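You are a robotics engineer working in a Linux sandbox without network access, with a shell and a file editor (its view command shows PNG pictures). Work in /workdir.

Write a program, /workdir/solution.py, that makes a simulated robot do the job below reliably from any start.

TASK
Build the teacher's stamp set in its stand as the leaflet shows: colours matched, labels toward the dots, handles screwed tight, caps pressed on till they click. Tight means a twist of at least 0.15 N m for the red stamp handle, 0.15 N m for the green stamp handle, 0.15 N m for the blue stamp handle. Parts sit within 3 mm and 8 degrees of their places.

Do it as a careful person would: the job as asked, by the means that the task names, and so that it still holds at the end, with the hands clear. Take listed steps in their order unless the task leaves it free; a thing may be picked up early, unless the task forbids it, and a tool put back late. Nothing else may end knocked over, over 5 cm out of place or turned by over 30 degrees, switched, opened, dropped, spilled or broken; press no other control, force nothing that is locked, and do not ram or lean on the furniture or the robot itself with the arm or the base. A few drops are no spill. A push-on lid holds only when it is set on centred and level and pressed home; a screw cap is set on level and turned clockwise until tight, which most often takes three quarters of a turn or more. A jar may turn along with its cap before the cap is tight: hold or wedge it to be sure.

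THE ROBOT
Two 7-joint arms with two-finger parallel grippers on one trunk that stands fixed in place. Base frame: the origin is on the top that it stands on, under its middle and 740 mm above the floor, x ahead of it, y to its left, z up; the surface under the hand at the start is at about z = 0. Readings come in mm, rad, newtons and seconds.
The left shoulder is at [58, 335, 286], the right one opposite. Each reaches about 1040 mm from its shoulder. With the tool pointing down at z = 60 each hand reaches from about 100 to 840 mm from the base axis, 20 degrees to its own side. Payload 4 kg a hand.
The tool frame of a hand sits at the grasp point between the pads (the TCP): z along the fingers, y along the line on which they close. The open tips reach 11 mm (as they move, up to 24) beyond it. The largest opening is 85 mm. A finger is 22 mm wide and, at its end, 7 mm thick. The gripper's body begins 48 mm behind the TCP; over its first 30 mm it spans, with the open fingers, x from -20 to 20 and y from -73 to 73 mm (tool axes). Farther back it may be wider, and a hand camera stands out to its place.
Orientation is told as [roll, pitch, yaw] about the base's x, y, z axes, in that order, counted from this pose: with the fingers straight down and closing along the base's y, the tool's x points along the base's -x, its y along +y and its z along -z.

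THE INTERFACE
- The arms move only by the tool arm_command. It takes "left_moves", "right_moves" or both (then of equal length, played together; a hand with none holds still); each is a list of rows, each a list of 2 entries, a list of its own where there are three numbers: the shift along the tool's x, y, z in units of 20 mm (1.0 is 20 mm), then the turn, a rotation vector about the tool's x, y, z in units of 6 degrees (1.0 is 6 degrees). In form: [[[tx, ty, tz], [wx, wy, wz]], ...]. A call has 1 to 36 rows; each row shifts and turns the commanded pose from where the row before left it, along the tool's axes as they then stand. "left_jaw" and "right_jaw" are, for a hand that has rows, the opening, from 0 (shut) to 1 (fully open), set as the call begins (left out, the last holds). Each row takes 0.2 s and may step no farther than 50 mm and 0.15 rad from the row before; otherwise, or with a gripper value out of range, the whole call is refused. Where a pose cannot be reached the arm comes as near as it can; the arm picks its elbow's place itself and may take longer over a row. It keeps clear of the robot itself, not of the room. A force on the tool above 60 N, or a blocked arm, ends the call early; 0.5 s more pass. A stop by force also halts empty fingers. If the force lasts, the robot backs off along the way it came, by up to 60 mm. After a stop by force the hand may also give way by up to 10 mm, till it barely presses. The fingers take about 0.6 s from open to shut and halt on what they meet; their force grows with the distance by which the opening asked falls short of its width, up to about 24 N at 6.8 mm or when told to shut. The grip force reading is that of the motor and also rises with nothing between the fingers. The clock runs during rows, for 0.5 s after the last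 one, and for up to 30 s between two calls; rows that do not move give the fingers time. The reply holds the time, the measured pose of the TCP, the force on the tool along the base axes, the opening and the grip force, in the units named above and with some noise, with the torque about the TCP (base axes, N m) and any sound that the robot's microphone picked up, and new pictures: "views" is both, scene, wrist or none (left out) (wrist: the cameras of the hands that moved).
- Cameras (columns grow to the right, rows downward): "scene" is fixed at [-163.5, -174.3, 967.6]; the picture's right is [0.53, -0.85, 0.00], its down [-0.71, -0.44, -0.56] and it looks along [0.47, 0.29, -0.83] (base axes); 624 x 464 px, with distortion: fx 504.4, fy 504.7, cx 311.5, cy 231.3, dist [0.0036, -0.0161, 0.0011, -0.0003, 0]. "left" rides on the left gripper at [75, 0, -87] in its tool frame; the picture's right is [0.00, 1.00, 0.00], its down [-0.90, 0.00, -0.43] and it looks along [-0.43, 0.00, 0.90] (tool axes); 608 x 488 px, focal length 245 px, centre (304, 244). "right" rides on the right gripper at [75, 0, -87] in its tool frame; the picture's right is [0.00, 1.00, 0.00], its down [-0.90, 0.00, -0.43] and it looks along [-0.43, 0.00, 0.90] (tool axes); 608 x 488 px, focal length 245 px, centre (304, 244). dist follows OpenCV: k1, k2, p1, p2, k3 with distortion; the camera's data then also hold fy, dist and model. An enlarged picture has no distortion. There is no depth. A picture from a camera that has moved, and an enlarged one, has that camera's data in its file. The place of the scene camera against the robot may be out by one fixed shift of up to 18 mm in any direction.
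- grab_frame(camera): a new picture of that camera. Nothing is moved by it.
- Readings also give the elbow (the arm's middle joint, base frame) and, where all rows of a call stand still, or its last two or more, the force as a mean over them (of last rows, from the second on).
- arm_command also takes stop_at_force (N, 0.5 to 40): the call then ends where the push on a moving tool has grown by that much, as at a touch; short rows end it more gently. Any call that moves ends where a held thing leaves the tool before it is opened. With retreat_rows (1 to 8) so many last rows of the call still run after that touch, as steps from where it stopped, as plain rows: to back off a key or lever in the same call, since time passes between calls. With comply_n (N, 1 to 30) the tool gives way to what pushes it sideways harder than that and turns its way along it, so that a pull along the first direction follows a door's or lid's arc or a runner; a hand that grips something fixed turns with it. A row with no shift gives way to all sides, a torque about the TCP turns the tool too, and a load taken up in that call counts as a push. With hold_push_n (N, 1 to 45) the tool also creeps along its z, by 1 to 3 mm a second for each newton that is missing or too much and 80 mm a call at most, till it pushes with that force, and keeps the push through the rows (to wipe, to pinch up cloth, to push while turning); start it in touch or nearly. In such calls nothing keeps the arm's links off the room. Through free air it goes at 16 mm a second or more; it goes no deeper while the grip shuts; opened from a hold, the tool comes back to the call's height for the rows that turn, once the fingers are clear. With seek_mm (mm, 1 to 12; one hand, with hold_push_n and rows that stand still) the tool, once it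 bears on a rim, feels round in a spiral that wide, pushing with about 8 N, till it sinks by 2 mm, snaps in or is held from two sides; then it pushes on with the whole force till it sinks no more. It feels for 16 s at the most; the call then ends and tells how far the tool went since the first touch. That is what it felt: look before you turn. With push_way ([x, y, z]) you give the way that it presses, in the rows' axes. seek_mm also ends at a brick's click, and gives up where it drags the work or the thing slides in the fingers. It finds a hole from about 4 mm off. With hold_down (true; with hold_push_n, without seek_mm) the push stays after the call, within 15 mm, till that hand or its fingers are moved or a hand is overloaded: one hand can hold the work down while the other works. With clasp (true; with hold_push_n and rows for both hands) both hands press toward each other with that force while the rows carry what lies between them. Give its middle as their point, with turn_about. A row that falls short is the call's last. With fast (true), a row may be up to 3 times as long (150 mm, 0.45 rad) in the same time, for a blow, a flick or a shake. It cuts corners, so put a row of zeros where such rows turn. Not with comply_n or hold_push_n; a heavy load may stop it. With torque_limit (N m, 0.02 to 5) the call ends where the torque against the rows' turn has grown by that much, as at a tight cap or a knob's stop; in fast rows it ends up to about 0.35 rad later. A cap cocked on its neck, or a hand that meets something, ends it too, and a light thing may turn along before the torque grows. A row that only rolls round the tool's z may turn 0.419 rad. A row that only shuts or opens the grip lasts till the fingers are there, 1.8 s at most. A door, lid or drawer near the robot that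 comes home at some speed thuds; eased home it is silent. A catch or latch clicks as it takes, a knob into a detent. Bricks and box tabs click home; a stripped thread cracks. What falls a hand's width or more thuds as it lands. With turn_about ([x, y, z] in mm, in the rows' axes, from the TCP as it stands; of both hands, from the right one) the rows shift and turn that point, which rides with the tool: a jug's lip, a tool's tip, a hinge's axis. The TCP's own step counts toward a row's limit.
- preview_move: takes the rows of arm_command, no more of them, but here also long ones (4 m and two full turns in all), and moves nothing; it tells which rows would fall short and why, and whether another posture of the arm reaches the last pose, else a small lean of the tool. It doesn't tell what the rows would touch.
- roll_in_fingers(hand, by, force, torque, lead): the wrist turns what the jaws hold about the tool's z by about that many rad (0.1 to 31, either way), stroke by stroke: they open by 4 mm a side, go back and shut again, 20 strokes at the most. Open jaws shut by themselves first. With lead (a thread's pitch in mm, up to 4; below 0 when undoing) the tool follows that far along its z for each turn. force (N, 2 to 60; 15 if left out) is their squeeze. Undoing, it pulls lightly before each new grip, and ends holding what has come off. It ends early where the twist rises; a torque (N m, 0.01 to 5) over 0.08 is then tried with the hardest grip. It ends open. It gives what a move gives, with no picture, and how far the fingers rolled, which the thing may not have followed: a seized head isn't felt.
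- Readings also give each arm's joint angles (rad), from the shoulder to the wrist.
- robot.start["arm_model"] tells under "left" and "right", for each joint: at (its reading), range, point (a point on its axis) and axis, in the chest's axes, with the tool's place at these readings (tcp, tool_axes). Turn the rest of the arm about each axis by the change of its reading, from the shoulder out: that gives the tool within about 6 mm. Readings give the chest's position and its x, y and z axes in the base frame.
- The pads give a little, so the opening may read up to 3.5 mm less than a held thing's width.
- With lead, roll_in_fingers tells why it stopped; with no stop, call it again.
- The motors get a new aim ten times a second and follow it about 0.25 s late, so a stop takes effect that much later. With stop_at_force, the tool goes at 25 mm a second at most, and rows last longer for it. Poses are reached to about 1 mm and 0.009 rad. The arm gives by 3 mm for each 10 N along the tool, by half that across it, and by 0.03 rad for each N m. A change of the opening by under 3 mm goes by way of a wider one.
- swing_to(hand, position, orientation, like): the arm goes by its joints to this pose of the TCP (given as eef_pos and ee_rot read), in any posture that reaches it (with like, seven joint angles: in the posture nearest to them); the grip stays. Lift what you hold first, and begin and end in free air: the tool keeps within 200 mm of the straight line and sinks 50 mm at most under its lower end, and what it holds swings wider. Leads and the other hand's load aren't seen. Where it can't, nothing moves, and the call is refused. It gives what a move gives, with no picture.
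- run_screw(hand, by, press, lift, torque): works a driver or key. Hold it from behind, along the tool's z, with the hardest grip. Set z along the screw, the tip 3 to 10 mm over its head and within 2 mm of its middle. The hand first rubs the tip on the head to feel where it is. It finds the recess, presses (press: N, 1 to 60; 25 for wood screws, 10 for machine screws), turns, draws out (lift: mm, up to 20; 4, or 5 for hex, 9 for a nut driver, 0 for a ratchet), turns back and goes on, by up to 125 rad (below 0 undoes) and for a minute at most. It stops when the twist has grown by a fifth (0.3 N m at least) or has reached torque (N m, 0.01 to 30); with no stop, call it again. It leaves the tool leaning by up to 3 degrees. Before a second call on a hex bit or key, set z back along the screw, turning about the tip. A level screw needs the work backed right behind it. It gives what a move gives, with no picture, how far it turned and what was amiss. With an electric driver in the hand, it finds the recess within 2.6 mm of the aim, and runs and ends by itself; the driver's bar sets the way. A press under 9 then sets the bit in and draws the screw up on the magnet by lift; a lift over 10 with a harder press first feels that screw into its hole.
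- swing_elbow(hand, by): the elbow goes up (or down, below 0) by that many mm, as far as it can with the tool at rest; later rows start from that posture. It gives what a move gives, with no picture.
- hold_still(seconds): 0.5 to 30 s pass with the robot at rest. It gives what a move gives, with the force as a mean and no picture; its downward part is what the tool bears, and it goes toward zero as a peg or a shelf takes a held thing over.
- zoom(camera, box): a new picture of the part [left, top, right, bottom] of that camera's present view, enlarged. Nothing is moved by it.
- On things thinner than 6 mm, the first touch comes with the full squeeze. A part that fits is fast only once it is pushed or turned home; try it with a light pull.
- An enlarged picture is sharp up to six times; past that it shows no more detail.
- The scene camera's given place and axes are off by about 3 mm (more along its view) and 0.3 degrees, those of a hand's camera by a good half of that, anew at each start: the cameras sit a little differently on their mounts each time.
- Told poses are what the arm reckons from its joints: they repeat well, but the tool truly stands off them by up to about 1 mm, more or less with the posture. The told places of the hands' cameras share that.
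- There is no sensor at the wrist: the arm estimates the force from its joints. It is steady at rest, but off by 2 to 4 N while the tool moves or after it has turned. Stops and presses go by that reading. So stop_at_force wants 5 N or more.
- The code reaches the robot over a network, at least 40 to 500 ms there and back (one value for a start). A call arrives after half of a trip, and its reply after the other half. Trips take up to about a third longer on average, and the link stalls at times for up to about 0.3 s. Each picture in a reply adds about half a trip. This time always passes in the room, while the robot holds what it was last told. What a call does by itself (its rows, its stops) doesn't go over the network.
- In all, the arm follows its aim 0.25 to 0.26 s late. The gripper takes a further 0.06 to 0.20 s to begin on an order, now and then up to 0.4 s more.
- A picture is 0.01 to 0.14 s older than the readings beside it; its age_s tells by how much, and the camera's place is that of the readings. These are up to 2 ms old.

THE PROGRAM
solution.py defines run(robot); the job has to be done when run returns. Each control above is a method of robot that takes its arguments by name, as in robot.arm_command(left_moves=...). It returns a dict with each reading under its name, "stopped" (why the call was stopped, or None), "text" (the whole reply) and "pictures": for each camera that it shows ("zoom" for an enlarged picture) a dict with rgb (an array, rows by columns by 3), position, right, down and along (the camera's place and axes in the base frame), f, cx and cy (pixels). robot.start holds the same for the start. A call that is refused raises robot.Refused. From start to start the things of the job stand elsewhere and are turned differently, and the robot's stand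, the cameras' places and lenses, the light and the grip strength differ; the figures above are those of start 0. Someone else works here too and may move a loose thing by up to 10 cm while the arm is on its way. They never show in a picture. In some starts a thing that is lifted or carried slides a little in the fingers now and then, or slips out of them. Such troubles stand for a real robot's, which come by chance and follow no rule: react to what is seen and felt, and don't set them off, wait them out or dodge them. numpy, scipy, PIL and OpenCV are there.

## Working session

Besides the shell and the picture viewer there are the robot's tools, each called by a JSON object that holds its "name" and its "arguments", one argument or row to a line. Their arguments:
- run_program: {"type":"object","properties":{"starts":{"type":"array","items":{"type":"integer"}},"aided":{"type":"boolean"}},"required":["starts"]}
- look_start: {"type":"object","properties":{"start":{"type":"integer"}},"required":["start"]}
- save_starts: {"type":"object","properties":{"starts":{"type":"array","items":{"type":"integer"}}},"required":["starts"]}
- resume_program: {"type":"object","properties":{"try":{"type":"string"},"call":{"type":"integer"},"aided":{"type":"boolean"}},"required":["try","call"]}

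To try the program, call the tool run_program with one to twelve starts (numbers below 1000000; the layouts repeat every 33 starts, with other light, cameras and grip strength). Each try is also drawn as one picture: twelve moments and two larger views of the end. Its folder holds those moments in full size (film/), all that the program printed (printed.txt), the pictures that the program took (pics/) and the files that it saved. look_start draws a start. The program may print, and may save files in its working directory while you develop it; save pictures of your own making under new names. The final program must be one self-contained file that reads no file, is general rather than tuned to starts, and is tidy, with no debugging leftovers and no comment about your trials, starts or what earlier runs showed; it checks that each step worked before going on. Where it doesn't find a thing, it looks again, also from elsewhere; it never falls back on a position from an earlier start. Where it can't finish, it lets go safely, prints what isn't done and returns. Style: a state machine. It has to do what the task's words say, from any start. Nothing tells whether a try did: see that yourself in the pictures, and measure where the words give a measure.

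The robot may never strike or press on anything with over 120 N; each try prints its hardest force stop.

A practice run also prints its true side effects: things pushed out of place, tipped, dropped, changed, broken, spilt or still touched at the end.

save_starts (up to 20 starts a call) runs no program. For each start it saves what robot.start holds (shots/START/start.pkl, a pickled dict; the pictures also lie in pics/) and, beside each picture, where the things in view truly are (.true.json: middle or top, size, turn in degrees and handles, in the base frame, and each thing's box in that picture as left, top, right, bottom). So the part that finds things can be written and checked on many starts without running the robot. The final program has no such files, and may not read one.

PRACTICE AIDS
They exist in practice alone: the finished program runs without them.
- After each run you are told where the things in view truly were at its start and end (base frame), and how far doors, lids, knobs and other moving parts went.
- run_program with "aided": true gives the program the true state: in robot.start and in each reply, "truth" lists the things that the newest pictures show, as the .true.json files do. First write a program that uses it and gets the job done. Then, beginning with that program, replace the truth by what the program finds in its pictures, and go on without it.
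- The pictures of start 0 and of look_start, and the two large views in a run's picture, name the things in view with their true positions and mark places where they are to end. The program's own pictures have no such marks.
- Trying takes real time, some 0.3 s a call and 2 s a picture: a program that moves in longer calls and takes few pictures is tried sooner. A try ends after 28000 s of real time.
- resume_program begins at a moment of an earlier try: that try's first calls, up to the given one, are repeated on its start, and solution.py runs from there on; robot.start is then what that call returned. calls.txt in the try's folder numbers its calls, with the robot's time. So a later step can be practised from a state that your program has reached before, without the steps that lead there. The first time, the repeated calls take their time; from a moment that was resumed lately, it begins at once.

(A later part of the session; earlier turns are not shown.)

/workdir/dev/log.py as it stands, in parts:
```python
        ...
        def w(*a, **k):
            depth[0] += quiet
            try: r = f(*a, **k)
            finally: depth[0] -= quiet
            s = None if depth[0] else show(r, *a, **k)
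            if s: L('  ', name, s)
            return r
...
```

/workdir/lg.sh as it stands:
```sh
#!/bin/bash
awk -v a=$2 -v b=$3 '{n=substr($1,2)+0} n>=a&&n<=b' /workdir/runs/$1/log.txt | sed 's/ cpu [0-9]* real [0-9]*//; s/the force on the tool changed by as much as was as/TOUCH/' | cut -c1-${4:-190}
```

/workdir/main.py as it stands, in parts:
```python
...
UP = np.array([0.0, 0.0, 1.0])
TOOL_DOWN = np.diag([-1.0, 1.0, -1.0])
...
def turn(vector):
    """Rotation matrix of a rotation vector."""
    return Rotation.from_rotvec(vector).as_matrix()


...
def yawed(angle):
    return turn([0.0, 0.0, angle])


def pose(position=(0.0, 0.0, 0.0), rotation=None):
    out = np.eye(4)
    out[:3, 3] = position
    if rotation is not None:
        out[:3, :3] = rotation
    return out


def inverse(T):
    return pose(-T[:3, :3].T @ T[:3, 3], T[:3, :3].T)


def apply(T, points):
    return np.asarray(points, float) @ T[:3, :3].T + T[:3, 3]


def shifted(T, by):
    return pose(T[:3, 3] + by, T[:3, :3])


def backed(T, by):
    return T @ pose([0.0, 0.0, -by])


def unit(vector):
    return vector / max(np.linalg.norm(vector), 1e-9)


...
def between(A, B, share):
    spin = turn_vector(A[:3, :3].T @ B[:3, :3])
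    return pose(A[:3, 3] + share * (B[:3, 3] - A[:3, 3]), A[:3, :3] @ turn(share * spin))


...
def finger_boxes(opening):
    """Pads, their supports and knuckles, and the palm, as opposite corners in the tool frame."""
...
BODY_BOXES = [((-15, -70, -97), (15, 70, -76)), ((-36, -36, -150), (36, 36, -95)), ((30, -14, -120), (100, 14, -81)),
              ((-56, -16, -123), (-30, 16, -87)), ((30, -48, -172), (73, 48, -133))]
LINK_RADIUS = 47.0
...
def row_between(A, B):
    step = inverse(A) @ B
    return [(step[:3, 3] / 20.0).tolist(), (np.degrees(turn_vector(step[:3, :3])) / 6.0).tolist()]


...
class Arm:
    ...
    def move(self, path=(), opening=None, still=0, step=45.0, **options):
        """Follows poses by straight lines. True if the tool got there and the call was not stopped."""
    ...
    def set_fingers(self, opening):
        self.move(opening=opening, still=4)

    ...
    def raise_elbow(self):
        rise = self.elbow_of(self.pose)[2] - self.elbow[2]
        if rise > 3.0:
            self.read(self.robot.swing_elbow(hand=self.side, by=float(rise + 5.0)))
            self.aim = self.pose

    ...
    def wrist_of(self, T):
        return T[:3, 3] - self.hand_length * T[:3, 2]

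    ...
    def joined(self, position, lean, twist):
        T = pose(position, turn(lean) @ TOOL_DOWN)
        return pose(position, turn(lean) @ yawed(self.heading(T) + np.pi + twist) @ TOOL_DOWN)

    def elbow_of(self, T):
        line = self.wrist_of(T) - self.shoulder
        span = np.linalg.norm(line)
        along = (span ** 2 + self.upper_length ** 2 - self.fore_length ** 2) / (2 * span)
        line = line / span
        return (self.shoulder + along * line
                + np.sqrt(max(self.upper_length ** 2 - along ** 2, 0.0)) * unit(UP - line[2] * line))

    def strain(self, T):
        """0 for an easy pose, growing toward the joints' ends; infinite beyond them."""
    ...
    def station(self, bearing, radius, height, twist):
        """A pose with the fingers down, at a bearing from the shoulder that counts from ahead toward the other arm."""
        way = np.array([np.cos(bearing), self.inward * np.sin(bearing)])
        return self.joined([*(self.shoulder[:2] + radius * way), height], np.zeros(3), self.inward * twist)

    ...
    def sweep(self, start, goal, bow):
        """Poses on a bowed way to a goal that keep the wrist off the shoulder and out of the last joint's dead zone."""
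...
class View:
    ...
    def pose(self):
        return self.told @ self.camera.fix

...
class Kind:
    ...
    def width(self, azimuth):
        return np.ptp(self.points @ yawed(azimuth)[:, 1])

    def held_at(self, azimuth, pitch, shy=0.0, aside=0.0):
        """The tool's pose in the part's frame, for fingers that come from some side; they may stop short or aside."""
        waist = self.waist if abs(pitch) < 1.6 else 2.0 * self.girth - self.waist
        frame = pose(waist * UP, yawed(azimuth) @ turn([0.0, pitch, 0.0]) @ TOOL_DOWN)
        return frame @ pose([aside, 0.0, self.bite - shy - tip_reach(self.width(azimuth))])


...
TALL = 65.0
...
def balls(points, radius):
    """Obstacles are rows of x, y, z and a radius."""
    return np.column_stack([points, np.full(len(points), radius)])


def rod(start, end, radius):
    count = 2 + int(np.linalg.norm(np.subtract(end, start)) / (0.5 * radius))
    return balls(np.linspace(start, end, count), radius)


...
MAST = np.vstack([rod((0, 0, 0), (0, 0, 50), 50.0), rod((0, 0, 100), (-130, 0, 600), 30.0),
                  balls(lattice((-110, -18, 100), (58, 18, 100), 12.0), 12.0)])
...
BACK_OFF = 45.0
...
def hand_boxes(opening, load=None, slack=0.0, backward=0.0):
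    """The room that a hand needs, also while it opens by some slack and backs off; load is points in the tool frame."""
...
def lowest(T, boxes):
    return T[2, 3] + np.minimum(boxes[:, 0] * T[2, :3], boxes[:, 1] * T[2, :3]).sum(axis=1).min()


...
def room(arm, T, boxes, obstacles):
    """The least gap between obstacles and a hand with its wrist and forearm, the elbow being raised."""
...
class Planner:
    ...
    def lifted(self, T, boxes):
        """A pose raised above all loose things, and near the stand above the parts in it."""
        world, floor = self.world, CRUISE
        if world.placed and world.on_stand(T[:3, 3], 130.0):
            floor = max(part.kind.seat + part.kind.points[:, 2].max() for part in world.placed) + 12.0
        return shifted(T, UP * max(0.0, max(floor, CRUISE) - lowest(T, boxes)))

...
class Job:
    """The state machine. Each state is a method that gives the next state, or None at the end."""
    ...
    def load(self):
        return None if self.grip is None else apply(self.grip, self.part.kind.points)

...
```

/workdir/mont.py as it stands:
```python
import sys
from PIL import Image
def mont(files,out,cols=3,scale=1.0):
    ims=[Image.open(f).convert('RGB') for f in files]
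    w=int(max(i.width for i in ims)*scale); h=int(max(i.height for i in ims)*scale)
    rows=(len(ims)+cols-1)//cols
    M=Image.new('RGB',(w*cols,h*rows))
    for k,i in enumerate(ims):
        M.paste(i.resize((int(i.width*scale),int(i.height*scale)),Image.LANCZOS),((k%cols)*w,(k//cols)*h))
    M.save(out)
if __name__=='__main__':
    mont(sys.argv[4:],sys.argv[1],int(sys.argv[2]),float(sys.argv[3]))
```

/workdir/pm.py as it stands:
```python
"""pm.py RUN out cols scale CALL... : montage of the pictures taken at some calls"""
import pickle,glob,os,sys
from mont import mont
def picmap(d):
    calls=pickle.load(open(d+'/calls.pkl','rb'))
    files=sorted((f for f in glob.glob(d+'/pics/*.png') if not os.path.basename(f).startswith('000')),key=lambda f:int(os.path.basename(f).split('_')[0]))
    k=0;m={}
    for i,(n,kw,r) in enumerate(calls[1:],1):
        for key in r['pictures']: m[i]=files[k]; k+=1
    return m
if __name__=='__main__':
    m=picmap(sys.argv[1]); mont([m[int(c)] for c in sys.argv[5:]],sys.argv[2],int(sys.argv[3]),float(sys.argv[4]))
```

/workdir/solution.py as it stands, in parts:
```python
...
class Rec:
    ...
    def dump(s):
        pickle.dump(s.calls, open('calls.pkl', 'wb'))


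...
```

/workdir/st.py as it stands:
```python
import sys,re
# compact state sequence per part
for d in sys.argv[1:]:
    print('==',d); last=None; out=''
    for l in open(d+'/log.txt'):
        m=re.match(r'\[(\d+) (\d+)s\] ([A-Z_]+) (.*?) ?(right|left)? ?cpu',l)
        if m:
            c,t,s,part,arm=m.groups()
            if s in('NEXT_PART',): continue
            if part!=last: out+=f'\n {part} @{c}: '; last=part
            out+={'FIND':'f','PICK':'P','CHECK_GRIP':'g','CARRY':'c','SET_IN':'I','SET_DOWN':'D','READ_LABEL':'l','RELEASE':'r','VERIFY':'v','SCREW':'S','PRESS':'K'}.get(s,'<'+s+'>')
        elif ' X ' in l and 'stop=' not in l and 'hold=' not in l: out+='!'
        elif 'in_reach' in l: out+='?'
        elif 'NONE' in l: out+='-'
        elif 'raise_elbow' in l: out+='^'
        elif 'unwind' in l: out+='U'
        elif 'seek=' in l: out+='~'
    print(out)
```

```bash
cd /workdir && cp -r src src_v4 && python3 st.py runs/015_start107 runs/015_start110 | cut -c1-400; python3 st.py runs/015_start{99,103,106,109,111,114,116,117,118,120} | awk '{s=$NF; gsub(/[\^U]/,"",s); if ($1=="==" || length(s)>9) print}' | cut -c1-200
```

```text
== runs/015_start107

  @0: <SURVEY>^<CALIBRATE>^
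 blue die @84: fPgD^fPgcIrv
 green die @141: fPgcIrv
 red die @171: fPgcI~rv
 blue mount @202: flPgcI~rv
 green mount @241: flPgcI~rv
 red mount @278: flPgcIrv
 blue handle @314: fPgcISv
 green handle @347: f^PgcISv
 red handle @382: fffPfPfPfPfPfPfPfPfPfPfPfPfPfPfPfPfPfPfPfPf<FINISH><REPORT>
== runs/015_start110

  @0: <SURVEY>^^^^^^^^^^^^<CALIBRATE>^^
 blue die @105: fPgcI~rv
 green die @136: fPgcI~rv
 red die @169: fPgcI~rv
 blue mount @200: flPgcDflPgcIrv
 green mount @268: flPgcI~r!v
 red mount @307: flPgDflPgcIrv
 blue handle @375: fPfPfPfP???-fPfPfP???-???-f^PfPfP???-^???-fPfP???-???-fP???-???-fP???-???-fPfP???-fP???-???-fPfPfP???-???-f^^^^^^<FINISH><REPORT>
== runs/015_start99
  @0: <SURVEY>^^^<CALIBRATE>
 blue die @79: fPfPgcI~rv
 blue cap @407: f^P???-???-???-???-???-???-???-???-???-???-???-^^gD^fPgcIK!v
 red cap @538: ffPgDfPgcIKv
 ink pad @601: fPgDfPgcI~rv
  @659: <INSPECT><FINISH><REPORT>
== runs/015_start103
  @0: <SURVEY><CALIBRATE>
 green die @108: fPfPgcI~rv
 green cap @447: fPgDfPgcIK!v
 ink pad @546: fPgDfPgcI~rv
  @604: <INSPECT><FINISH><REPORT>
== runs/015_start106
  @0: <SURVEY><CALIBRATE>
 blue mount @178: flPgcI~cIrv
 red mount @266: fffff<SURVEY>flPgcIrv
 red handle @443: f^PgDfPgcISv
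 green cap @538: ffffPgcIK!v
 red cap @597: fP^gDffPgDfP^gD^fPgcIKv
  @750: <INSPECT><FINISH>U<REPORT>
== runs/015_start109
  @0: <SURVEY>^^<CALIBRATE>^
 red die @153: fPgDfPfPgcIcIfPgD<AUDIT>fPgDfPgcIrv
 red mount @377: flP!gflPgcI~rv
 green cap @577: fP???-gD^^fPgcIK!v
  @702: <INSPECT><FINISH><REPORT>
== runs/015_start111
  @0: <SURVEY><CALIBRATE>
 blue die @67: fPgcDfPgcI~r!v
 green mount @229: flPgcDflPgcIrv
 red cap @532: fPgDfPgcIK!v
 ink pad @588: f^PgDfPgcI~rv
  @649: <INSPECT><FINISH><REPORT>
== runs/015_start114
  @0: <SURVEY><CALIBRATE>
 green handle @317: fPgDfPgcISv
 green cap @441: ffPgDfPgcIKv
  @569: <INSPECT><FINISH><REPORT>
== runs/015_start116
  @0: <SURVEY><CALIBRATE>^
 blue handle @280: fPgDfPgcISv
  @541: <INSPECT><FINISH><REPORT>
== runs/015_start117
  @0: <SURVEY>^U<CALIBRATE>^^
 red die @152: fPgDfP^gcIrv
 red mount @283: flPgDflPgcIrv
 blue cap @448: f^PgD^fPgcIKv
  @606: <INSPECT><FINISH><REPORT>
== runs/015_start118
  @0: <SURVEY>^^^<CALIBRATE>^
 blue die @88: fPfPgcI~rv
 green die @131: fPgD^^f^PgcIrv
 green mount @262: flPgDflPgcIrv
  @601: <INSPECT><FINISH><REPORT>
== runs/015_start120
  @0: <SURVEY>^<CALIBRATE>^^
 red die @150: ffPgD^fPgcI~rv
 red mount @295: flP^gDflPgcI~rv
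  @589: <INSPECT><FINISH><REPORT>
```

```bash
cd /workdir && ./lg.sh 015_start107 382 420 230 | head -40; echo; ./lg.sh 015_start110 375 430 260 | head -50
```

```text
[382 775s]    trace green handle (454.9,72.0,52.6 y2.4 t0.0) moved [-0.4 -0.1 -0.1] 2.4d q 0.64 ERR [ 0.9 -0.  -0.4] true y95.0 t0
[382 775s] NEXT_PART green handle left
[382 775s] FIND red handle left
[382 775s]    best_hint [ 249. -122.   10.] [121. 210. 119. 163.] None v0
[389 782s]    identify red cap (249.5,-126.9,0.4 y0.4 t0.3) q 0.98 ERR [-0.5  0.1  0.4] true y175.0 t0 marks 1.00 0.00
[390 782s] FIND red handle left
[390 782s]    best_hint [767. 370.  12.] [260.] None v0
[398 796s] FIND red handle left
[398 796s]    best_hint [154. 269.  12.] [139.  85.] None v0
[405 810s]    identify red handle (158.0,300.6,11.1 y-79.6 t82.9) q 0.89 ERR [-0.5  0.6  0.3] true y22.0 t83 
[405 810s]    settled (158.0,300.6,11.1 y-79.6 t82.9) ERR [-0.5  0.6  0.3] true y22.0 t83
[405 810s] PICK red handle left
[405 810s] FIND red handle left
[405 810s]    best_hint [166. 271.  15.] [139.  85.] handle v0
[412 827s]    identify red handle (158.4,300.9,11.2 y-74.0 t83.5) q 0.87 ERR [-0.1  0.9  0.2] true y22.0 t83 
[412 827s]    settled (158.4,300.9,11.2 y-74.0 t83.5) ERR [-0.1  0.9  0.2] true y22.0 t83
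[412 827s] PICK red handle left
[412 827s] FIND red handle left
[412 827s]    best_hint [166. 271.  15.] [139.  85.] handle v0
[419 852s]    identify red handle (158.2,300.2,11.8 y-73.7 t83.3) q 0.91 ERR [-0.4  0.2  0.8] true y22.0 t83 
[419 852s]    settled (158.2,300.2,11.8 y-73.7 t83.3) ERR [-0.4  0.2  0.8] true y22.0 t83
[419 852s] PICK red handle left
[419 852s] FIND red handle left
[419 852s]    best_hint [166. 270.  15.] [139.  85.] handle v0

[375 726s]    retrace (369.5,84.2,34.8 y1.6 t0.0) moved [ 1.1  0.3 -1. ] 0.1d q 0.98 ERR [-0.5  1.2  0.3] true y1.0 t0
[375 726s]    label_side -1.0
[375 726s] NEXT_PART red mount right
[375 726s] FIND blue handle right
[375 726s]    best_hint [156. 315.  34.] [965.] None v0
[382 741s]    identify blue handle (156.3,319.9,0.8 y-1.3 t0.5) q 0.98 ERR [-0.7  1.1  0.8] true y75.0 t0 
[382 741s]    settled (156.2,320.1,0.9 y-2.2 t0.0) ERR [-0.8  1.1  0.9] true y75.0 t0
[382 741s] PICK blue handle right
[382 741s] FIND blue handle right
[382 741s]    best_hint [156. 320.  32.] [965.] handle v0
[389 773s]    identify blue handle (156.4,319.8,0.8 y1.8 t0.6) q 0.98 ERR [-0.7  1.1  0.8] true y75.0 t0 
[389 773s]    settled (156.3,320.0,0.9 y1.3 t0.0) ERR [-0.7  1.   0.9] true y75.0 t0
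[389 773s] PICK blue handle right
[389 773s] FIND blue handle right
[389 773s]    best_hint [156. 320.  32.] [965.] handle v0
[396 810s]    identify blue handle (156.4,319.7,0.9 y0.5 t0.6) q 0.97 ERR [-0.7  0.9  0.9] true y75.0 t0 
[396 810s]    settled (156.3,319.9,1.0 y-0.2 t0.0) ERR [-0.7  0.9  1. ] true y75.0 t0
[396 810s] PICK blue handle right
[396 810s] FIND blue handle right
[396 810s]    best_hint [156. 320.  32.] [965.] handle v0
[403 841s]    identify blue handle (156.2,319.9,0.9 y-177.3 t0.7) q 0.98 ERR [-0.9  1.2  0.9] true y75.0 t0 
[403 841s]    settled (156.1,320.1,0.9 y-178.0 t0.0) ERR [-0.9  1.1  0.9] true y75.0 t0
[403 841s] PICK blue handle right
[403 841s]    grasp 29.3 right az 439 pitch 45 w 29 slack 7.0
[404 841s]    in_reach right NO goal [153. 303.  47.] right hand would fall short: row 5 (row 5: the arm would meet the robot's body; short by 44.0 mm and 0.0 rad; no clear posture reaches the last pose from here)
[405 841s]    in_reach right NO goal [153. 303.  47.] right hand would fall short: row 9 (row 9: the arm would meet the robot's body; short by 45.0 mm and 0.0 rad; no clear posture reaches the last pose from here)
[406 841s]    in_reach right NO goal [153. 303.  47.] right hand would fall short: row 13 (row 13: the arm would meet the robot's body; short by 45.0 mm and 0.0 rad; no clear posture reaches the last pose from here)
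[406 841s]    route right NONE to [148. 271.  97.] lean [ 0.78 -0.12  0.  ] twist -0.02
[406 841s] FIND blue handle right
[406 841s]    best_hint [156. 320.  32.] [965.] handle v0
[413 878s]    identify blue handle (156.5,319.2,1.7 y-170.2 t0.5) q 0.99 ERR [-0.6  0.4  1.7] true y75.0 t0 
[413 878s]    settled (156.4,319.4,1.8 y-169.3 t0.0) ERR [-0.6  0.4  1.8] true y75.0 t0
[413 878s] PICK blue handle right
[413 878s] FIND blue handle right
[413 878s]    best_hint [156. 319.  33.] [965.] handle v0
[420 909s]    identify blue handle (156.3,319.9,0.5 y-166.7 t0.7) q 0.97 ERR [-0.7  1.2  0.5] true y75.0 t0 
[420 909s]    settled (156.3,320.2,0.5 y-166.2 t0.0) ERR [-0.7  1.2  0.5] true y75.0 t0
[420 909s] PICK blue handle right
[420 909s] FIND blue handle right
[420 909s]    best_hint [156. 320.  31.] [965.] handle v0
[427 943s]    identify blue handle (156.5,320.0,0.4 y1.4 t0.6) q 0.97 ERR [-0.6  1.3  0.4] true y75.0 t0 
[427 943s]    settled (156.4,320.3,0.5 y1.4 t0.0) ERR [-0.6  1.3  0.5] true y75.0 t0
[427 943s] PICK blue handle right
[427 943s]    grasp 26.7 left az 85 pitch -45 w 28 slack 7.0
[430 967s]    in_reach left NO goal [155. 303.  47.] left hand would fall short: row 28 (row 28: the arm would meet the robot's body; short by 31.0 mm and 0.0 rad; no clear posture reaches the last pose from here)
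```

```bash
cd /workdir && (timeout 570 python3 snap.py runs/015_start107 405 412 > v/snap107.txt 2>&1 &) ; (timeout 570 python3 snap.py runs/015_start110 384 391 > v/snap110.txt 2>&1 &) ; python3 mont.py v/m2.png 2 1.0 runs/015_start107/film/11_*.png runs/015_start110/film/11_*.png
```

```text
(no output)
```

View /workdir/v/m2.png

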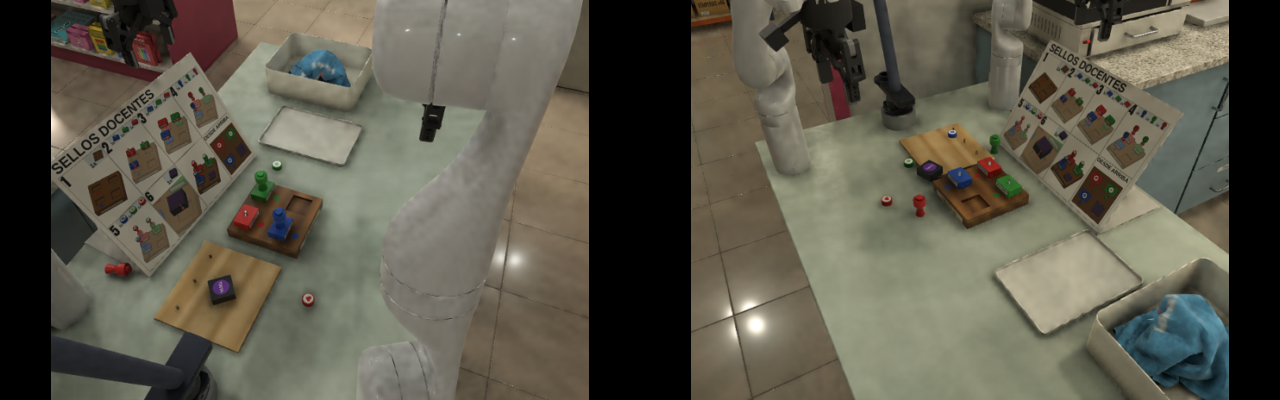

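```bash
cd /workdir && sleep 120; cat v/snap107.txt v/snap110.txt; grep -E "^(39[89]|40[0-5]) " runs/015_start107/calls.txt | cut -c1-60; grep -E "^(37[5-9]|38[0-2]) " runs/015_start110/calls.txt | cut -c1-60
```

```text
v/snap_015_start107_405.pkl pick red handle
v/snap_015_start107_412.pkl pick red handle
v/snap_015_start110_384.pkl pick blue handle
v/snap_015_start110_391.pkl pick blue handle
398 796.6 s grab_frame
399 802.1 s preview_move
400 807.6 s arm_command
401 807.7 s zoom
402 809.0 s arm_command
403 809.1 s zoom
404 810.4 s arm_command
405 810.5 s zoom
375 726.4 s zoom
376 732.9 s preview_move
377 736.0 s arm_command
378 736.5 s zoom
379 738.2 s arm_command
380 738.7 s zoom
381 740.6 s arm_command
382 741.0 s zoom
```

```bash
cd /workdir && python3 pm.py runs/015_start107 v/a.png 3 0.7 401 403 405 && python3 pm.py runs/015_start110 v/b.png 3 0.7 378 380 382 && python3 -c "
import cv2,numpy as np
a=cv2.imread('v/a.png');b=cv2.imread('v/b.png');c=[cv2.imread(f'shots/{s}/pics/000_scene.png') for s in (8,11)]
c=np.hstack(c); c=cv2.resize(c,(a.shape[1],int(c.shape[0]*a.shape[1]/c.shape[1])))
cv2.imwrite('v/m.png',np.vstack([a,b,c]))"
```

```text
(no output)
```

View /workdir/v/m.png

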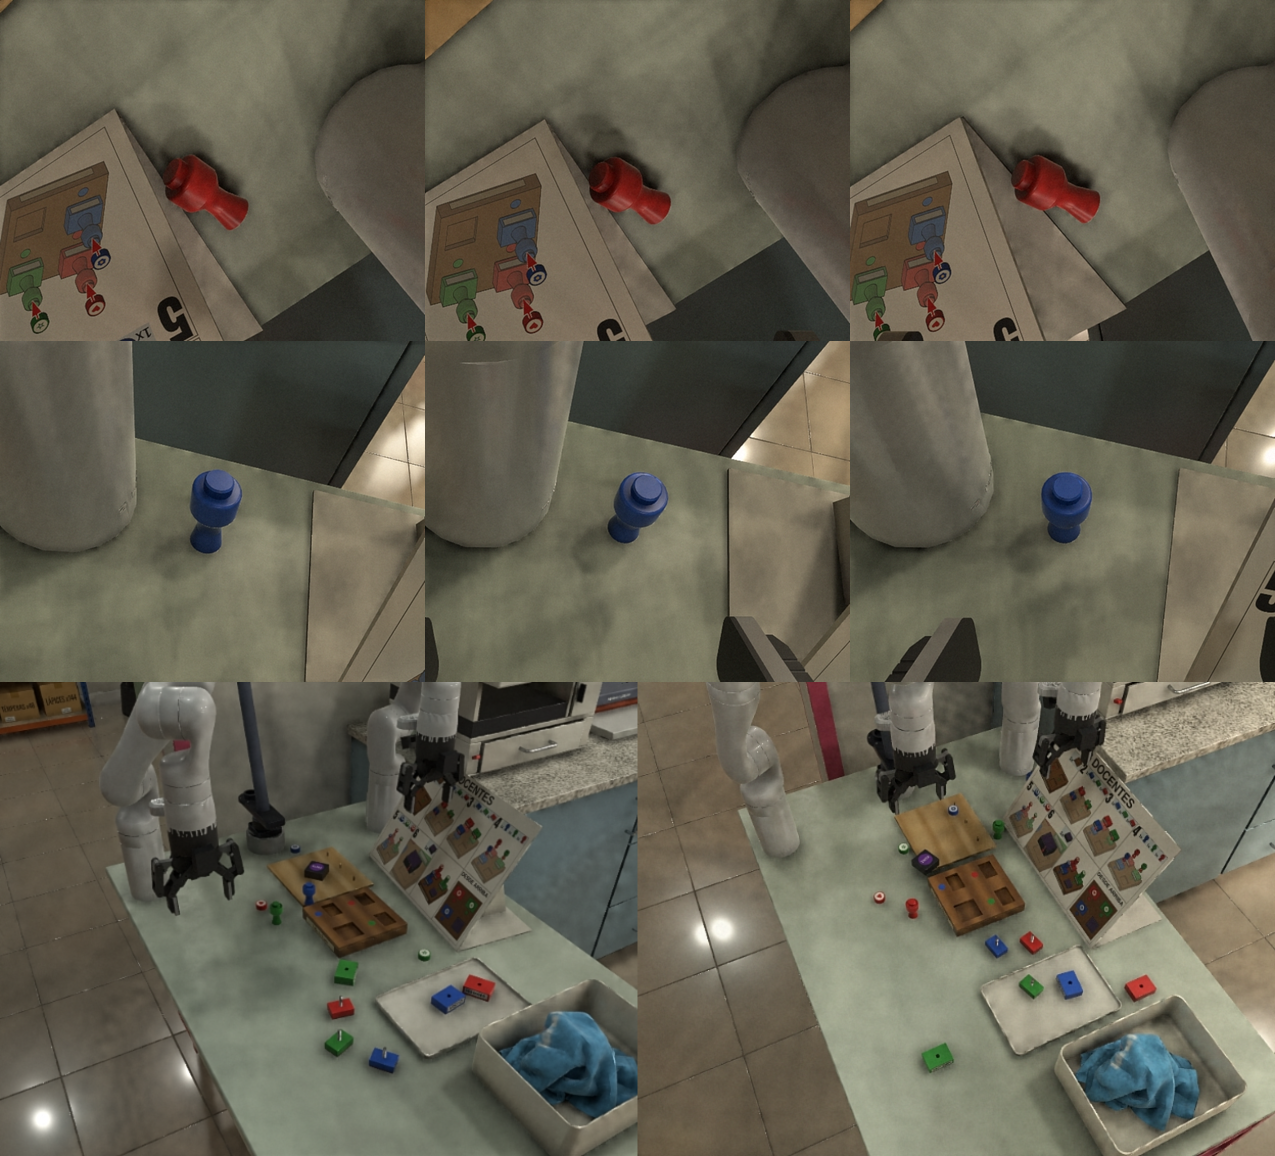

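```bash
cd /workdir && cat > v/t3.py <<'EOF'
import sys; sys.path.insert(0,'/workdir')
import snap,time,itertools,numpy as np
from main import *
job=snap.load(sys.argv[1]); P=job.lying; pl=job.planner; w=job.world; kind=job.part.kind
L=w.leaflet; print('leaflet',np.round(apply(L.frame,[(L.ends[0],0,0),(L.ends[0],265*L.slope,265),(L.ends[1],0,0)])),L.slope)
print('rests',{a.side:np.round(T[:3,3]) for a,T in pl.rests.items()})
tall=w.edges[w.edges[:,2]>TALL]
near=lambda p:p[np.linalg.norm((p-P[:3,3])[:,:2],axis=1)<130]
rows=[]
for arm in job.arms:
    other=pl.other(arm); T=pl.rests[other]; wrist,elbow=other.wrist_of(T),other.elbow_of(T)
    groups=dict(mast=MAST,leaf=L.balls,tall=balls(tall,3.0),limbs=np.vstack([rod(other.shoulder,elbow,60.0),rod(elbow,wrist,60.0)]),
      col=np.vstack([rod(e.shoulder*[1,1,0],e.shoulder+10*UP,LINK_RADIUS) for e in job.arms]),clut=balls(job.clutter,0.0))
    for az in np.arctan2(P[2,1],P[2,0])+np.arange(24)*np.pi/12:
        for pitch in np.radians(np.arange(-135,136,15)):
            for shy in (0,4):
                T=P@kind.held_at(az,pitch,shy); lean=np.degrees(np.arccos(-T[2,2]))
                if lean>78 or abs(T[2,1])>0.7: continue
                b=hand_boxes(kind.width(az),slack=7.0); bb=hand_boxes(kind.width(az),slack=7.0,backward=BACK_OFF)
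                if lowest(T,b)<1.0 or not np.isfinite(arm.strain(T)): continue
                r={k:room(arm,T,bb,g) for k,g in groups.items()}
                high=pl.lifted(backed(T,BACK_OFF),b); rh=min(room(arm,high,b,g) for g in groups.values())
                rows.append((min(r[k] for k in('mast','leaf','col')),arm.side,np.round(T[:3,2],2),np.round(T[:3,1],2),round(np.degrees(pitch)),shy,round(lean),{k:round(v) for k,v in r.items()},round(rh),round(arm.strain(T),1)))
for r in sorted(rows,key=lambda r:-r[0])[:16]: print(*r[1:])
EOF
python3 v/t3.py v/snap_015_start110_384.pkl; python3 v/t3.py v/snap_015_start107_405.pkl
```

```text
leaflet [[221. 195.   0.]
 [222. 349. 265.]
 [654. 191.   0.]] 0.5817455684620737
rests {'right': array([ 444., -262.,  380.]), 'left': array([444., 262., 380.])}
right [-0.01  0.87 -0.5 ] [1.   0.01 0.  ] 60 4 60 {'mast': 30, 'leaf': -2, 'tall': 6, 'limbs': 30, 'col': 3, 'clut': 30} 8 0.0
right [ 0.22  0.84 -0.5 ] [ 0.97 -0.25  0.  ] 60 4 60 {'mast': 30, 'leaf': 16, 'tall': 28, 'limbs': 30, 'col': -5, 'clut': 30} 12 0.0
right [ 0.18  0.68 -0.71] [ 0.97 -0.25  0.  ] 45 4 45 {'mast': 30, 'leaf': 9, 'tall': 21, 'limbs': 30, 'col': -5, 'clut': 23} 2 0.1
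right [ 0.22  0.84 -0.5 ] [ 0.97 -0.25  0.  ] 60 0 60 {'mast': 30, 'leaf': 13, 'tall': 27, 'limbs': 30, 'col': -5, 'clut': 29} 9 0.0
right [-0.01  0.87 -0.5 ] [1.   0.01 0.  ] 60 0 60 {'mast': 30, 'leaf': -6, 'tall': 6, 'limbs': 30, 'col': 2, 'clut': 30} 8 0.0
right [-0.01  0.97 -0.26] [1.   0.01 0.  ] 75 4 75 {'mast': 30, 'leaf': -6, 'tall': 26, 'limbs': 30, 'col': 8, 'clut': 30} 10 0.0
right [-0.01  0.71 -0.71] [1.   0.01 0.  ] 45 4 45 {'mast': 30, 'leaf': -6, 'tall': 5, 'limbs': 30, 'col': -1, 'clut': 30} 8 0.1
left [-0.01  0.71 -0.71] [-1.   -0.01 -0.  ] -45 4 45 {'mast': 30, 'leaf': -6, 'tall': 5, 'limbs': 30, 'col': -1, 'clut': 30} 8 0.9
right [ 0.18  0.68 -0.71] [ 0.97 -0.25  0.  ] 45 0 45 {'mast': 30, 'leaf': 5, 'tall': 20, 'limbs': 30, 'col': -7, 'clut': 21} 1 0.1
right [ 0. -0. -1.] [-0.86 -0.51  0.  ] 0 0 0 {'mast': 30, 'leaf': -7, 'tall': 5, 'limbs': -30, 'col': -9, 'clut': 19} -38 0.7
right [ 0. -0. -1.] [-0.86 -0.51  0.  ] 0 4 0 {'mast': 30, 'leaf': -5, 'tall': 5, 'limbs': -30, 'col': -9, 'clut': 22} -39 0.7
right [-0.13  0.22 -0.97] [-0.86 -0.51  0.  ] -15 0 15 {'mast': 30, 'leaf': -9, 'tall': -5, 'limbs': 29, 'col': 4, 'clut': 30} -9 0.6
left [-0.01  0.71 -0.71] [-1.   -0.01 -0.  ] -45 0 45 {'mast': 30, 'leaf': -10, 'tall': 5, 'limbs': 30, 'col': -2, 'clut': 30} 8 0.9
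right [-0.01  0.71 -0.71] [1.   0.01 0.  ] 45 0 45 {'mast': 30, 'leaf': -10, 'tall': 5, 'limbs': 30, 'col': -2, 'clut': 30} 8 0.1
right [-0.01  0.97 -0.26] [1.   0.01 0.  ] 75 0 75 {'mast': 30, 'leaf': -10, 'tall': 26, 'limbs': 30, 'col': 6, 'clut': 30} 8 0.0
right [-0.13  0.22 -0.97] [-0.86 -0.51  0.  ] -15 4 15 {'mast': 30, 'leaf': -11, 'tall': -1, 'limbs': 28, 'col': 5, 'clut': 30} -11 0.6
leaflet [[169. 205.   0.]
 [187. 359. 265.]
 [590. 157.   0.]] 0.584087580932593
rests {'right': array([ 444., -262.,  380.]), 'left': array([444., 262., 380.])}
right [-0.15  0.59 -0.79] [0.97 0.25 0.  ] -45 0 38 {'mast': 30, 'leaf': -19, 'tall': -21, 'limbs': 30, 'col': 30, 'clut': -17} -3 0.2
right [-0.15  0.59 -0.79] [0.97 0.25 0.  ] -45 4 38 {'mast': 30, 'leaf': -19, 'tall': -20, 'limbs': 30, 'col': 30, 'clut': -17} -2 0.2
right [-0.15  0.59 -0.79] [-0.97 -0.25 -0.  ] 45 0 38 {'mast': 30, 'leaf': -19, 'tall': -21, 'limbs': 30, 'col': 30, 'clut': -17} -3 0.9
right [-0.15  0.59 -0.79] [-0.97 -0.25 -0.  ] 45 4 38 {'mast': 30, 'leaf': -19, 'tall': -20, 'limbs': 30, 'col': 30, 'clut': -17} -2 0.9
left [-0.15  0.59 -0.79] [-0.97 -0.25 -0.  ] 45 0 38 {'mast': 30, 'leaf': -19, 'tall': -21, 'limbs': 30, 'col': 30, 'clut': -17} -3 0.2
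left [-0.15  0.59 -0.79] [-0.97 -0.25 -0.  ] 45 4 38 {'mast': 30, 'leaf': -19, 'tall': -20, 'limbs': 30, 'col': 30, 'clut': -17} -2 0.2
right [-0.2   0.77 -0.6 ] [0.97 0.25 0.  ] -30 0 53 {'mast': 30, 'leaf': -19, 'tall': -9, 'limbs': 30, 'col': 30, 'clut': -19} 2 0.0
right [-0.2   0.77 -0.6 ] [0.97 0.25 0.  ] -30 4 53 {'mast': 30, 'leaf': -19, 'tall': -9, 'limbs': 30, 'col': 30, 'clut': -19} 4 0.0
right [-0.1   0.38 -0.92] [-0.97 -0.25 -0.  ] 60 4 23 {'mast': 30, 'leaf': -20, 'tall': -19, 'limbs': 30, 'col': 30, 'clut': -14} -5 1.1
right [-0.1   0.38 -0.92] [0.97 0.25 0.  ] -60 4 23 {'mast': 30, 'leaf': -20, 'tall': -19, 'limbs': 30, 'col': 29, 'clut': -14} -5 0.3
right [-0.1   0.38 -0.92] [-0.97 -0.25 -0.  ] 60 0 23 {'mast': 30, 'leaf': -21, 'tall': -19, 'limbs': 30, 'col': 30, 'clut': -14} -6 1.1
right [-0.1   0.38 -0.92] [0.97 0.25 0.  ] -60 0 23 {'mast': 30, 'leaf': -21, 'tall': -19, 'limbs': 30, 'col': 29, 'clut': -14} -6 0.3
right [-0.03  0.13 -0.99] [0.97 0.25 0.  ] -75 4 8 {'mast': 30, 'leaf': -23, 'tall': -24, 'limbs': 2, 'col': 3, 'clut': -22} -13 0.0
right [ 0.03 -0.12 -0.99] [0.97 0.25 0.  ] -90 0 7 {'mast': 30, 'leaf': -25, 'tall': -26, 'limbs': -21, 'col': -12, 'clut': -11} -36 0.0
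right [ 0.03 -0.12 -0.99] [0.97 0.25 0.  ] -90 4 7 {'mast': 30, 'leaf': -25, 'tall': -26, 'limbs': -22, 'col': -12, 'clut': -11} -36 0.0
right [-0.03  0.13 -0.99] [0.97 0.25 0.  ] -75 0 8 {'mast': 30, 'leaf': -25, 'tall': -24, 'limbs': 3, 'col': 2, 'clut': -23} -13 0.0
```

```bash
cd /workdir && cat > dev/probe.py <<'EOF'


import pickle, re
def run(robot):
    job = Job(robot); R, Lf = job.arms; out = []
    for arm in job.arms:
        arm.move([shifted(arm.aim, UP * max(0.0, 380 - arm.aim[2, 3]))])
    def go(arm, T): return arm.move(arm.sweep(arm.aim, T, np.zeros(3)), still=2)
    def probe(tag, A, B, n=14):
        way = R.sweep(R.aim, A, np.zeros(3)); way = way[::-1][::1 + len(way) // 12][::-1]
        poses = [R.aim] + way + [between(A, B, (k + 1) / n) for k in range(n)]
        try: t = robot.preview_move(right_moves=[row_between(a, b) for a, b in zip(poses, poses[1:])])['text']
        except robot.Refused as e: t = 'refused ' + str(e)
        out.append(dict(tag=tag, poses=poses, lead=len(way), text=t, opening=R.opening, lj=Lf.joints))
    for bearing in (10, -25, 50):
        go(Lf, Lf.station(np.radians(bearing if bearing < 50 else 10), 390.0, 380.0 if bearing < 50 else 600.0, -np.pi / 2))
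        go(R, R.joined([230, 60, 345], np.zeros(3), 0.0)); go(R, R.joined([200, 110, 200], np.array([0.6, 0, 0]), 0.0)); R.raise_elbow()
        for opening in (85.0, 36.0, 0.0):
            R.set_fingers(opening); R.set_fingers(opening)
            for lean, az, flip in itertools.product((15, 30, 45, 60, 75), (-15, 0, 15, 30), (0, 1)):
                if bearing != 10 and (az not in (0, 15) or flip or opening == 0): continue
                rot = yawed(np.radians(-az)) @ turn([np.radians(lean), 0, 0]) @ yawed(-np.pi / 2 + flip * np.pi) @ TOOL_DOWN
                T = pose([157, 319, 37], rot) @ pose([0, 0, -14])
                probe(('in', bearing, lean, az, flip), backed(T, 110), backed(T, -30) if lean > 40 else T)
            if bearing == 10:
                for lean, spin, z in itertools.product((0, 30, 60), (-90, 0, 90), (40, 150)):
                    rot = yawed(-0.5) @ turn([np.radians(lean), 0, 0]) @ yawed(-np.pi / 2 + np.radians(spin)) @ TOOL_DOWN
                    way = yawed(0.5) @ [0, 1, 0]
                    probe(('at', bearing, lean, spin, z), pose(np.array([58, 335, z]) - 230 * way, rot), pose(np.array([58, 335, z]) - 40 * way, rot), 19)
    pickle.dump(out, open('probe.pkl', 'wb')); print(len(out))
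EOF
cat main.py dev/probe.py > solution.py; python3 -c "
from main import *
rot=turn([np.radians(45),0,0])@yawed(-np.pi/2)@TOOL_DOWN; print(np.round(rot,2))"
```

```text
[[-0.    1.    0.  ]
 [ 0.71  0.    0.71]
 [ 0.71  0.   -0.71]]
```

{"name": "run_program", "arguments": {
  "starts": [110],
  "aided": true
}}

```text
start 110: the program ran to its end; ended at 174 s after 246 calls; force stops 0; side effects: none; picture: runs/016_start110/film.png
truly, at the start (base frame, mm): stamp stand middle [415.0, 30.0, 15.0], turned 0.0 degrees; red stamp die middle [582.0, 84.0, 21.0], turned -167.0 degrees; red stamp mount middle [778.0, 235.0, 10.0], turned -91.0 degrees; green stamp die middle [678.0, 30.0, 25.0], turned -162.0 degrees; green stamp mount middle [735.0, -211.0, 10.0], turned 90.0 degrees; blue stamp die middle [557.0, 10.0, 21.0], turned -170.0 degrees; blue stamp mount middle [709.0, 104.0, 14.0], turned -8.0 degrees; small ink pad middle [282.0, -37.0, 19.0], turned 112.0 degrees; red stamp handle middle [396.0, -119.0, 26.0], turned -93.0 degrees; red picture cap middle [323.0, -172.0, 6.0], turned -7.0 degrees; green stamp handle middle [269.0, 164.0, 26.0], turned -96.0 degrees; green picture cap middle [210.0, -64.0, 6.0], turned -149.0 degrees; blue picture cap middle [153.0, 97.0, 14.0], turned 107.0 degrees; stamp set leaflet middle [440.0, 290.0, 133.0], turned 0.0 degrees; handle board middle [200.0, 50.0, 10.0], turned 0.0 degrees; die tray middle [715.0, 55.0, 6.0], turned 90.0 degrees
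truly, at the end (base frame, mm): stamp stand middle [415.0, 30.0, 15.0], turned 0.0 degrees; red stamp die middle [582.0, 84.0, 21.0], turned -167.0 degrees; red stamp mount middle [778.0, 235.0, 10.0], turned -91.0 degrees; green stamp die middle [678.0, 30.0, 25.0], turned -162.0 degrees; green stamp mount middle [735.0, -211.0, 10.0], turned 90.0 degrees; blue stamp die middle [557.0, 10.0, 21.0], turned -170.0 degrees; blue stamp mount middle [709.0, 104.0, 14.0], turned -8.0 degrees; small ink pad middle [282.0, -37.0, 19.0], turned 112.0 degrees; red stamp handle middle [396.0, -119.0, 26.0], turned -93.0 degrees; red picture cap middle [323.0, -172.0, 6.0], turned -7.0 degrees; green stamp handle middle [269.0, 164.0, 26.0], turned -96.0 degrees; green picture cap middle [210.0, -64.0, 6.0], turned -149.0 degrees; blue stamp handle middle [157.0, 319.0, 26.0], turned 75.0 degrees; blue picture cap middle [153.0, 97.0, 14.0], turned 107.0 degrees; handle board middle [200.0, 50.0, 10.0], turned 0.0 degrees; stamp set leaflet middle [440.0, 290.0, 133.0], turned 0.0 degrees
truly, parts that move: copier power switch turns from 0 (shut) to 50 (open) degrees: 50 at the start, 50 to 50 on the way, 50 at the end
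214
```

```bash
cd /workdir && cat > v/t4.py <<'EOF'
import sys; sys.path.insert(0,'/workdir')
import pickle,re
from main import *
D=pickle.load(open('runs/016_start110/probe.pkl','rb'))
from collections import defaultdict
tab=defaultdict(dict)
for d in D:
    m=re.search(r'\(row (\d+): ([^;]*); short by ([\d.]+) mm',d['text'])
    if not m: s='ok' if 'every row' in d['text'] else d['text'][:40]
    else:
        k=int(m[1]); T=d['poses'][k]; prev=d['poses'][k-1]
        why='body' if 'body' in m[2] else 'oarm' if 'other' in m[2] else m[2][:8]
        if k<=d['lead']: s=why+' lead'
        else:
            P=shifted(T,-float(m[3])*unit(T[:3,3]-prev[:3,3]))
            col=rod((58,335,0),(58,335,290),46.0)
            def dist(b,c=col):
                local=apply(inverse(P),c[:,:3]); out=np.maximum(b[:,0]-local[:,None],local[:,None]-b[:,1])
                g=(np.linalg.norm(np.maximum(out,0),axis=2)-c[:,3:]).min(0); return g
            g=dist(np.array(finger_boxes(d['opening'])+BODY_BOXES,float))
            s=f"{why} {np.linalg.norm(P[:3,3]-[157,319,37]) if d['tag'][0]=='in' else np.linalg.norm(P[:2,3]-[58,335]):.0f} gap {g.min():.0f}@{g.argmin()}"
    tab[d['tag']][round(d['opening'])]=s
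for k,v in tab.items():
    if k[0]=='in' and k[4]==1 and k[2] in(15,30): continue
    print(*k,' | '.join(f'{s:22s}' for s in v.values()))
EOF
python3 v/t4.py
```

```text
in 10 15 -15 0 oarm 123 gap 13@13     | oarm 123 gap 13@13     | oarm 123 gap 13@13    
in 10 15 0 0 oarm lead              | oarm lead              | oarm lead             
in 10 15 15 0 oarm lead              | oarm lead              | oarm lead             
in 10 15 30 0 oarm lead              | oarm lead              | oarm lead             
in 10 30 -15 0 body 38 gap 15@4       | ok                     | ok                    
in 10 30 0 0 body 69 gap 11@6       | body 38 gap 11@6       | body 22 gap 12@7      
in 10 30 15 0 body 116 gap 9@6       | body 85 gap 10@6       | oarm 74 gap 13@7      
in 10 30 30 0 body lead              | oarm lead              | oarm lead             
in 10 45 -15 0 body 24 gap 14@4       | body 6 gap 11@6        | ok                    
in 10 45 -15 1 body 26 gap 15@0       | body 7 gap 10@2        | ok                    
in 10 45 0 0 body 50 gap 14@5       | body 14 gap 10@6       | body 6 gap 10@7       
in 10 45 0 1 body 50 gap 14@1       | body 16 gap 10@2       | body 4 gap 11@3       
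in 10 45 15 0 body 84 gap 14@5       | body 50 gap 10@6       | body 30 gap 11@7      
in 10 45 15 1 body 84 gap 14@1       | body 51 gap 11@2       | body 30 gap 11@3      
in 10 45 30 0 body 124 gap 11@5      | body 94 gap 8@6        | body 71 gap 7@7       
in 10 45 30 1 body 125 gap 12@1      | body 94 gap 8@2        | body 71 gap 7@3       
in 10 60 -15 0 body 20 gap 14@4       | body 12 gap 10@6       | ok                    
in 10 60 -15 1 body 20 gap 14@0       | ok                     | ok                    
in 10 60 0 0 body 40 gap 14@5       | body 4 gap 10@6        | ok                    
in 10 60 0 1 body 40 gap 14@1       | body 6 gap 10@2        | ok                    
in 10 60 15 0 body 68 gap 14@5       | body 34 gap 11@6       | body 13 gap 11@7      
in 10 60 15 1 body 68 gap 14@1       | body 34 gap 11@2       | body 12 gap 10@3      
in 10 60 30 0 body lead              | body lead              | body lead             
in 10 60 30 1 body lead              | body lead              | body lead             
in 10 75 -15 0 body 14 gap 13@4       | ok                     | ok                    
in 10 75 -15 1 body 17 gap 15@0       | ok                     | ok                    
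in 10 75 0 0 body 34 gap 14@5       | body 0 gap 11@6        | ok                    
in 10 75 0 1 body 34 gap 14@1       | body 0 gap 11@2        | ok                    
in 10 75 15 0 body 59 gap 13@5       | body 24 gap 10@6       | body 3 gap 10@7       
in 10 75 15 1 body 59 gap 13@1       | body 25 gap 10@2       | body 3 gap 10@3       
in 10 75 30 0 body lead              | body lead              | body lead             
in 10 75 30 1 body lead              | body lead              | body lead             
at 10 0 -90 40 oarm 117 gap 17@12     | oarm 117 gap 17@12     | oarm 117 gap 17@12    
at 10 0 -90 150 oarm 124 gap 24@12     | oarm 124 gap 24@12     | oarm 124 gap 24@12    
at 10 0 0 40 body 127 gap 13@13     | body 127 gap 13@13     | body 127 gap 13@13    
at 10 0 0 150 oarm 136 gap 20@13     | oarm 136 gap 20@13     | oarm 136 gap 20@13    
at 10 0 90 40 body 143 gap 10@13     | body 143 gap 10@13     | body 143 gap 10@13    
at 10 0 90 150 oarm 156 gap 23@13     | oarm 156 gap 23@13     | oarm 156 gap 23@13    
at 10 30 -90 40 body 89 gap 12@7       | body 85 gap 11@7       | body 82 gap 8@7       
at 10 30 -90 150 body 90 gap 13@7       | body 89 gap 15@7       | oarm 89 gap 15@7      
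at 10 30 0 40 body 108 gap 14@5      | body 90 gap 4@6        | body 86 gap 7@7       
at 10 30 0 150 body 106 gap 12@5      | oarm 96 gap 10@6       | oarm 96 gap 16@7      
at 10 30 90 40 body 89 gap 12@3       | body 85 gap 11@3       | body 82 gap 8@3       
at 10 30 90 150 oarm 90 gap 13@3       | body 89 gap 15@3       | oarm 86 gap 12@3      
at 10 60 -90 40 body 189 gap 117@4     | body 189 gap 118@4     | body 189 gap 121@4    
at 10 60 -90 150 joint 4  lead          | joint 4  lead          | joint 4  lead         
at 10 60 0 40 body 189 gap 93@5      | body 189 gap 106@5     | body 189 gap 118@7    
at 10 60 0 150 joint 4  lead          | joint 4  lead          | joint 4  lead         
at 10 60 90 40 body 189 gap 117@0     | body 189 gap 118@0     | body 189 gap 121@0    
at 10 60 90 150 joint 4, lead          | joint 4, lead          | joint 4, lead         
in -25 15 0 0 oarm lead              | oarm lead             
in -25 15 15 0 oarm lead              | oarm lead             
in -25 30 0 0 body 69 gap 11@6       | body 36 gap 11@6      
in -25 30 15 0 body 116 gap 9@6       | oarm 84 gap 11@6      
in -25 45 0 0 body 49 gap 14@5       | body 14 gap 10@6      
in -25 45 15 0 body 84 gap 14@5       | body 49 gap 10@6      
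in -25 60 0 0 body 40 gap 14@5       | body 4 gap 10@6       
in -25 60 15 0 body 68 gap 14@5       | body 33 gap 11@6      
in -25 75 0 0 body 34 gap 14@5       | body 1 gap 11@6       
in -25 75 15 0 body 59 gap 13@5       | body 24 gap 10@6      
in 50 15 0 0 body lead              | oarm 124 gap 8@13     
in 50 15 15 0 body lead              | oarm lead             
in 50 30 0 0 body 69 gap 11@6       | body 36 gap 11@6      
in 50 30 15 0 body 116 gap 9@6       | body 83 gap 10@6      
in 50 45 0 0 body 49 gap 14@5       | body 14 gap 10@6      
in 50 45 15 0 body 84 gap 14@5       | body 49 gap 10@6      
in 50 60 0 0 body 40 gap 14@5       | body 4 gap 10@6       
in 50 60 15 0 body 68 gap 14@5       | body 33 gap 11@6      
in 50 75 0 0 body 34 gap 14@5       | body 1 gap 11@6       
in 50 75 15 0 body 59 gap 13@5       | body 24 gap 10@6      
```

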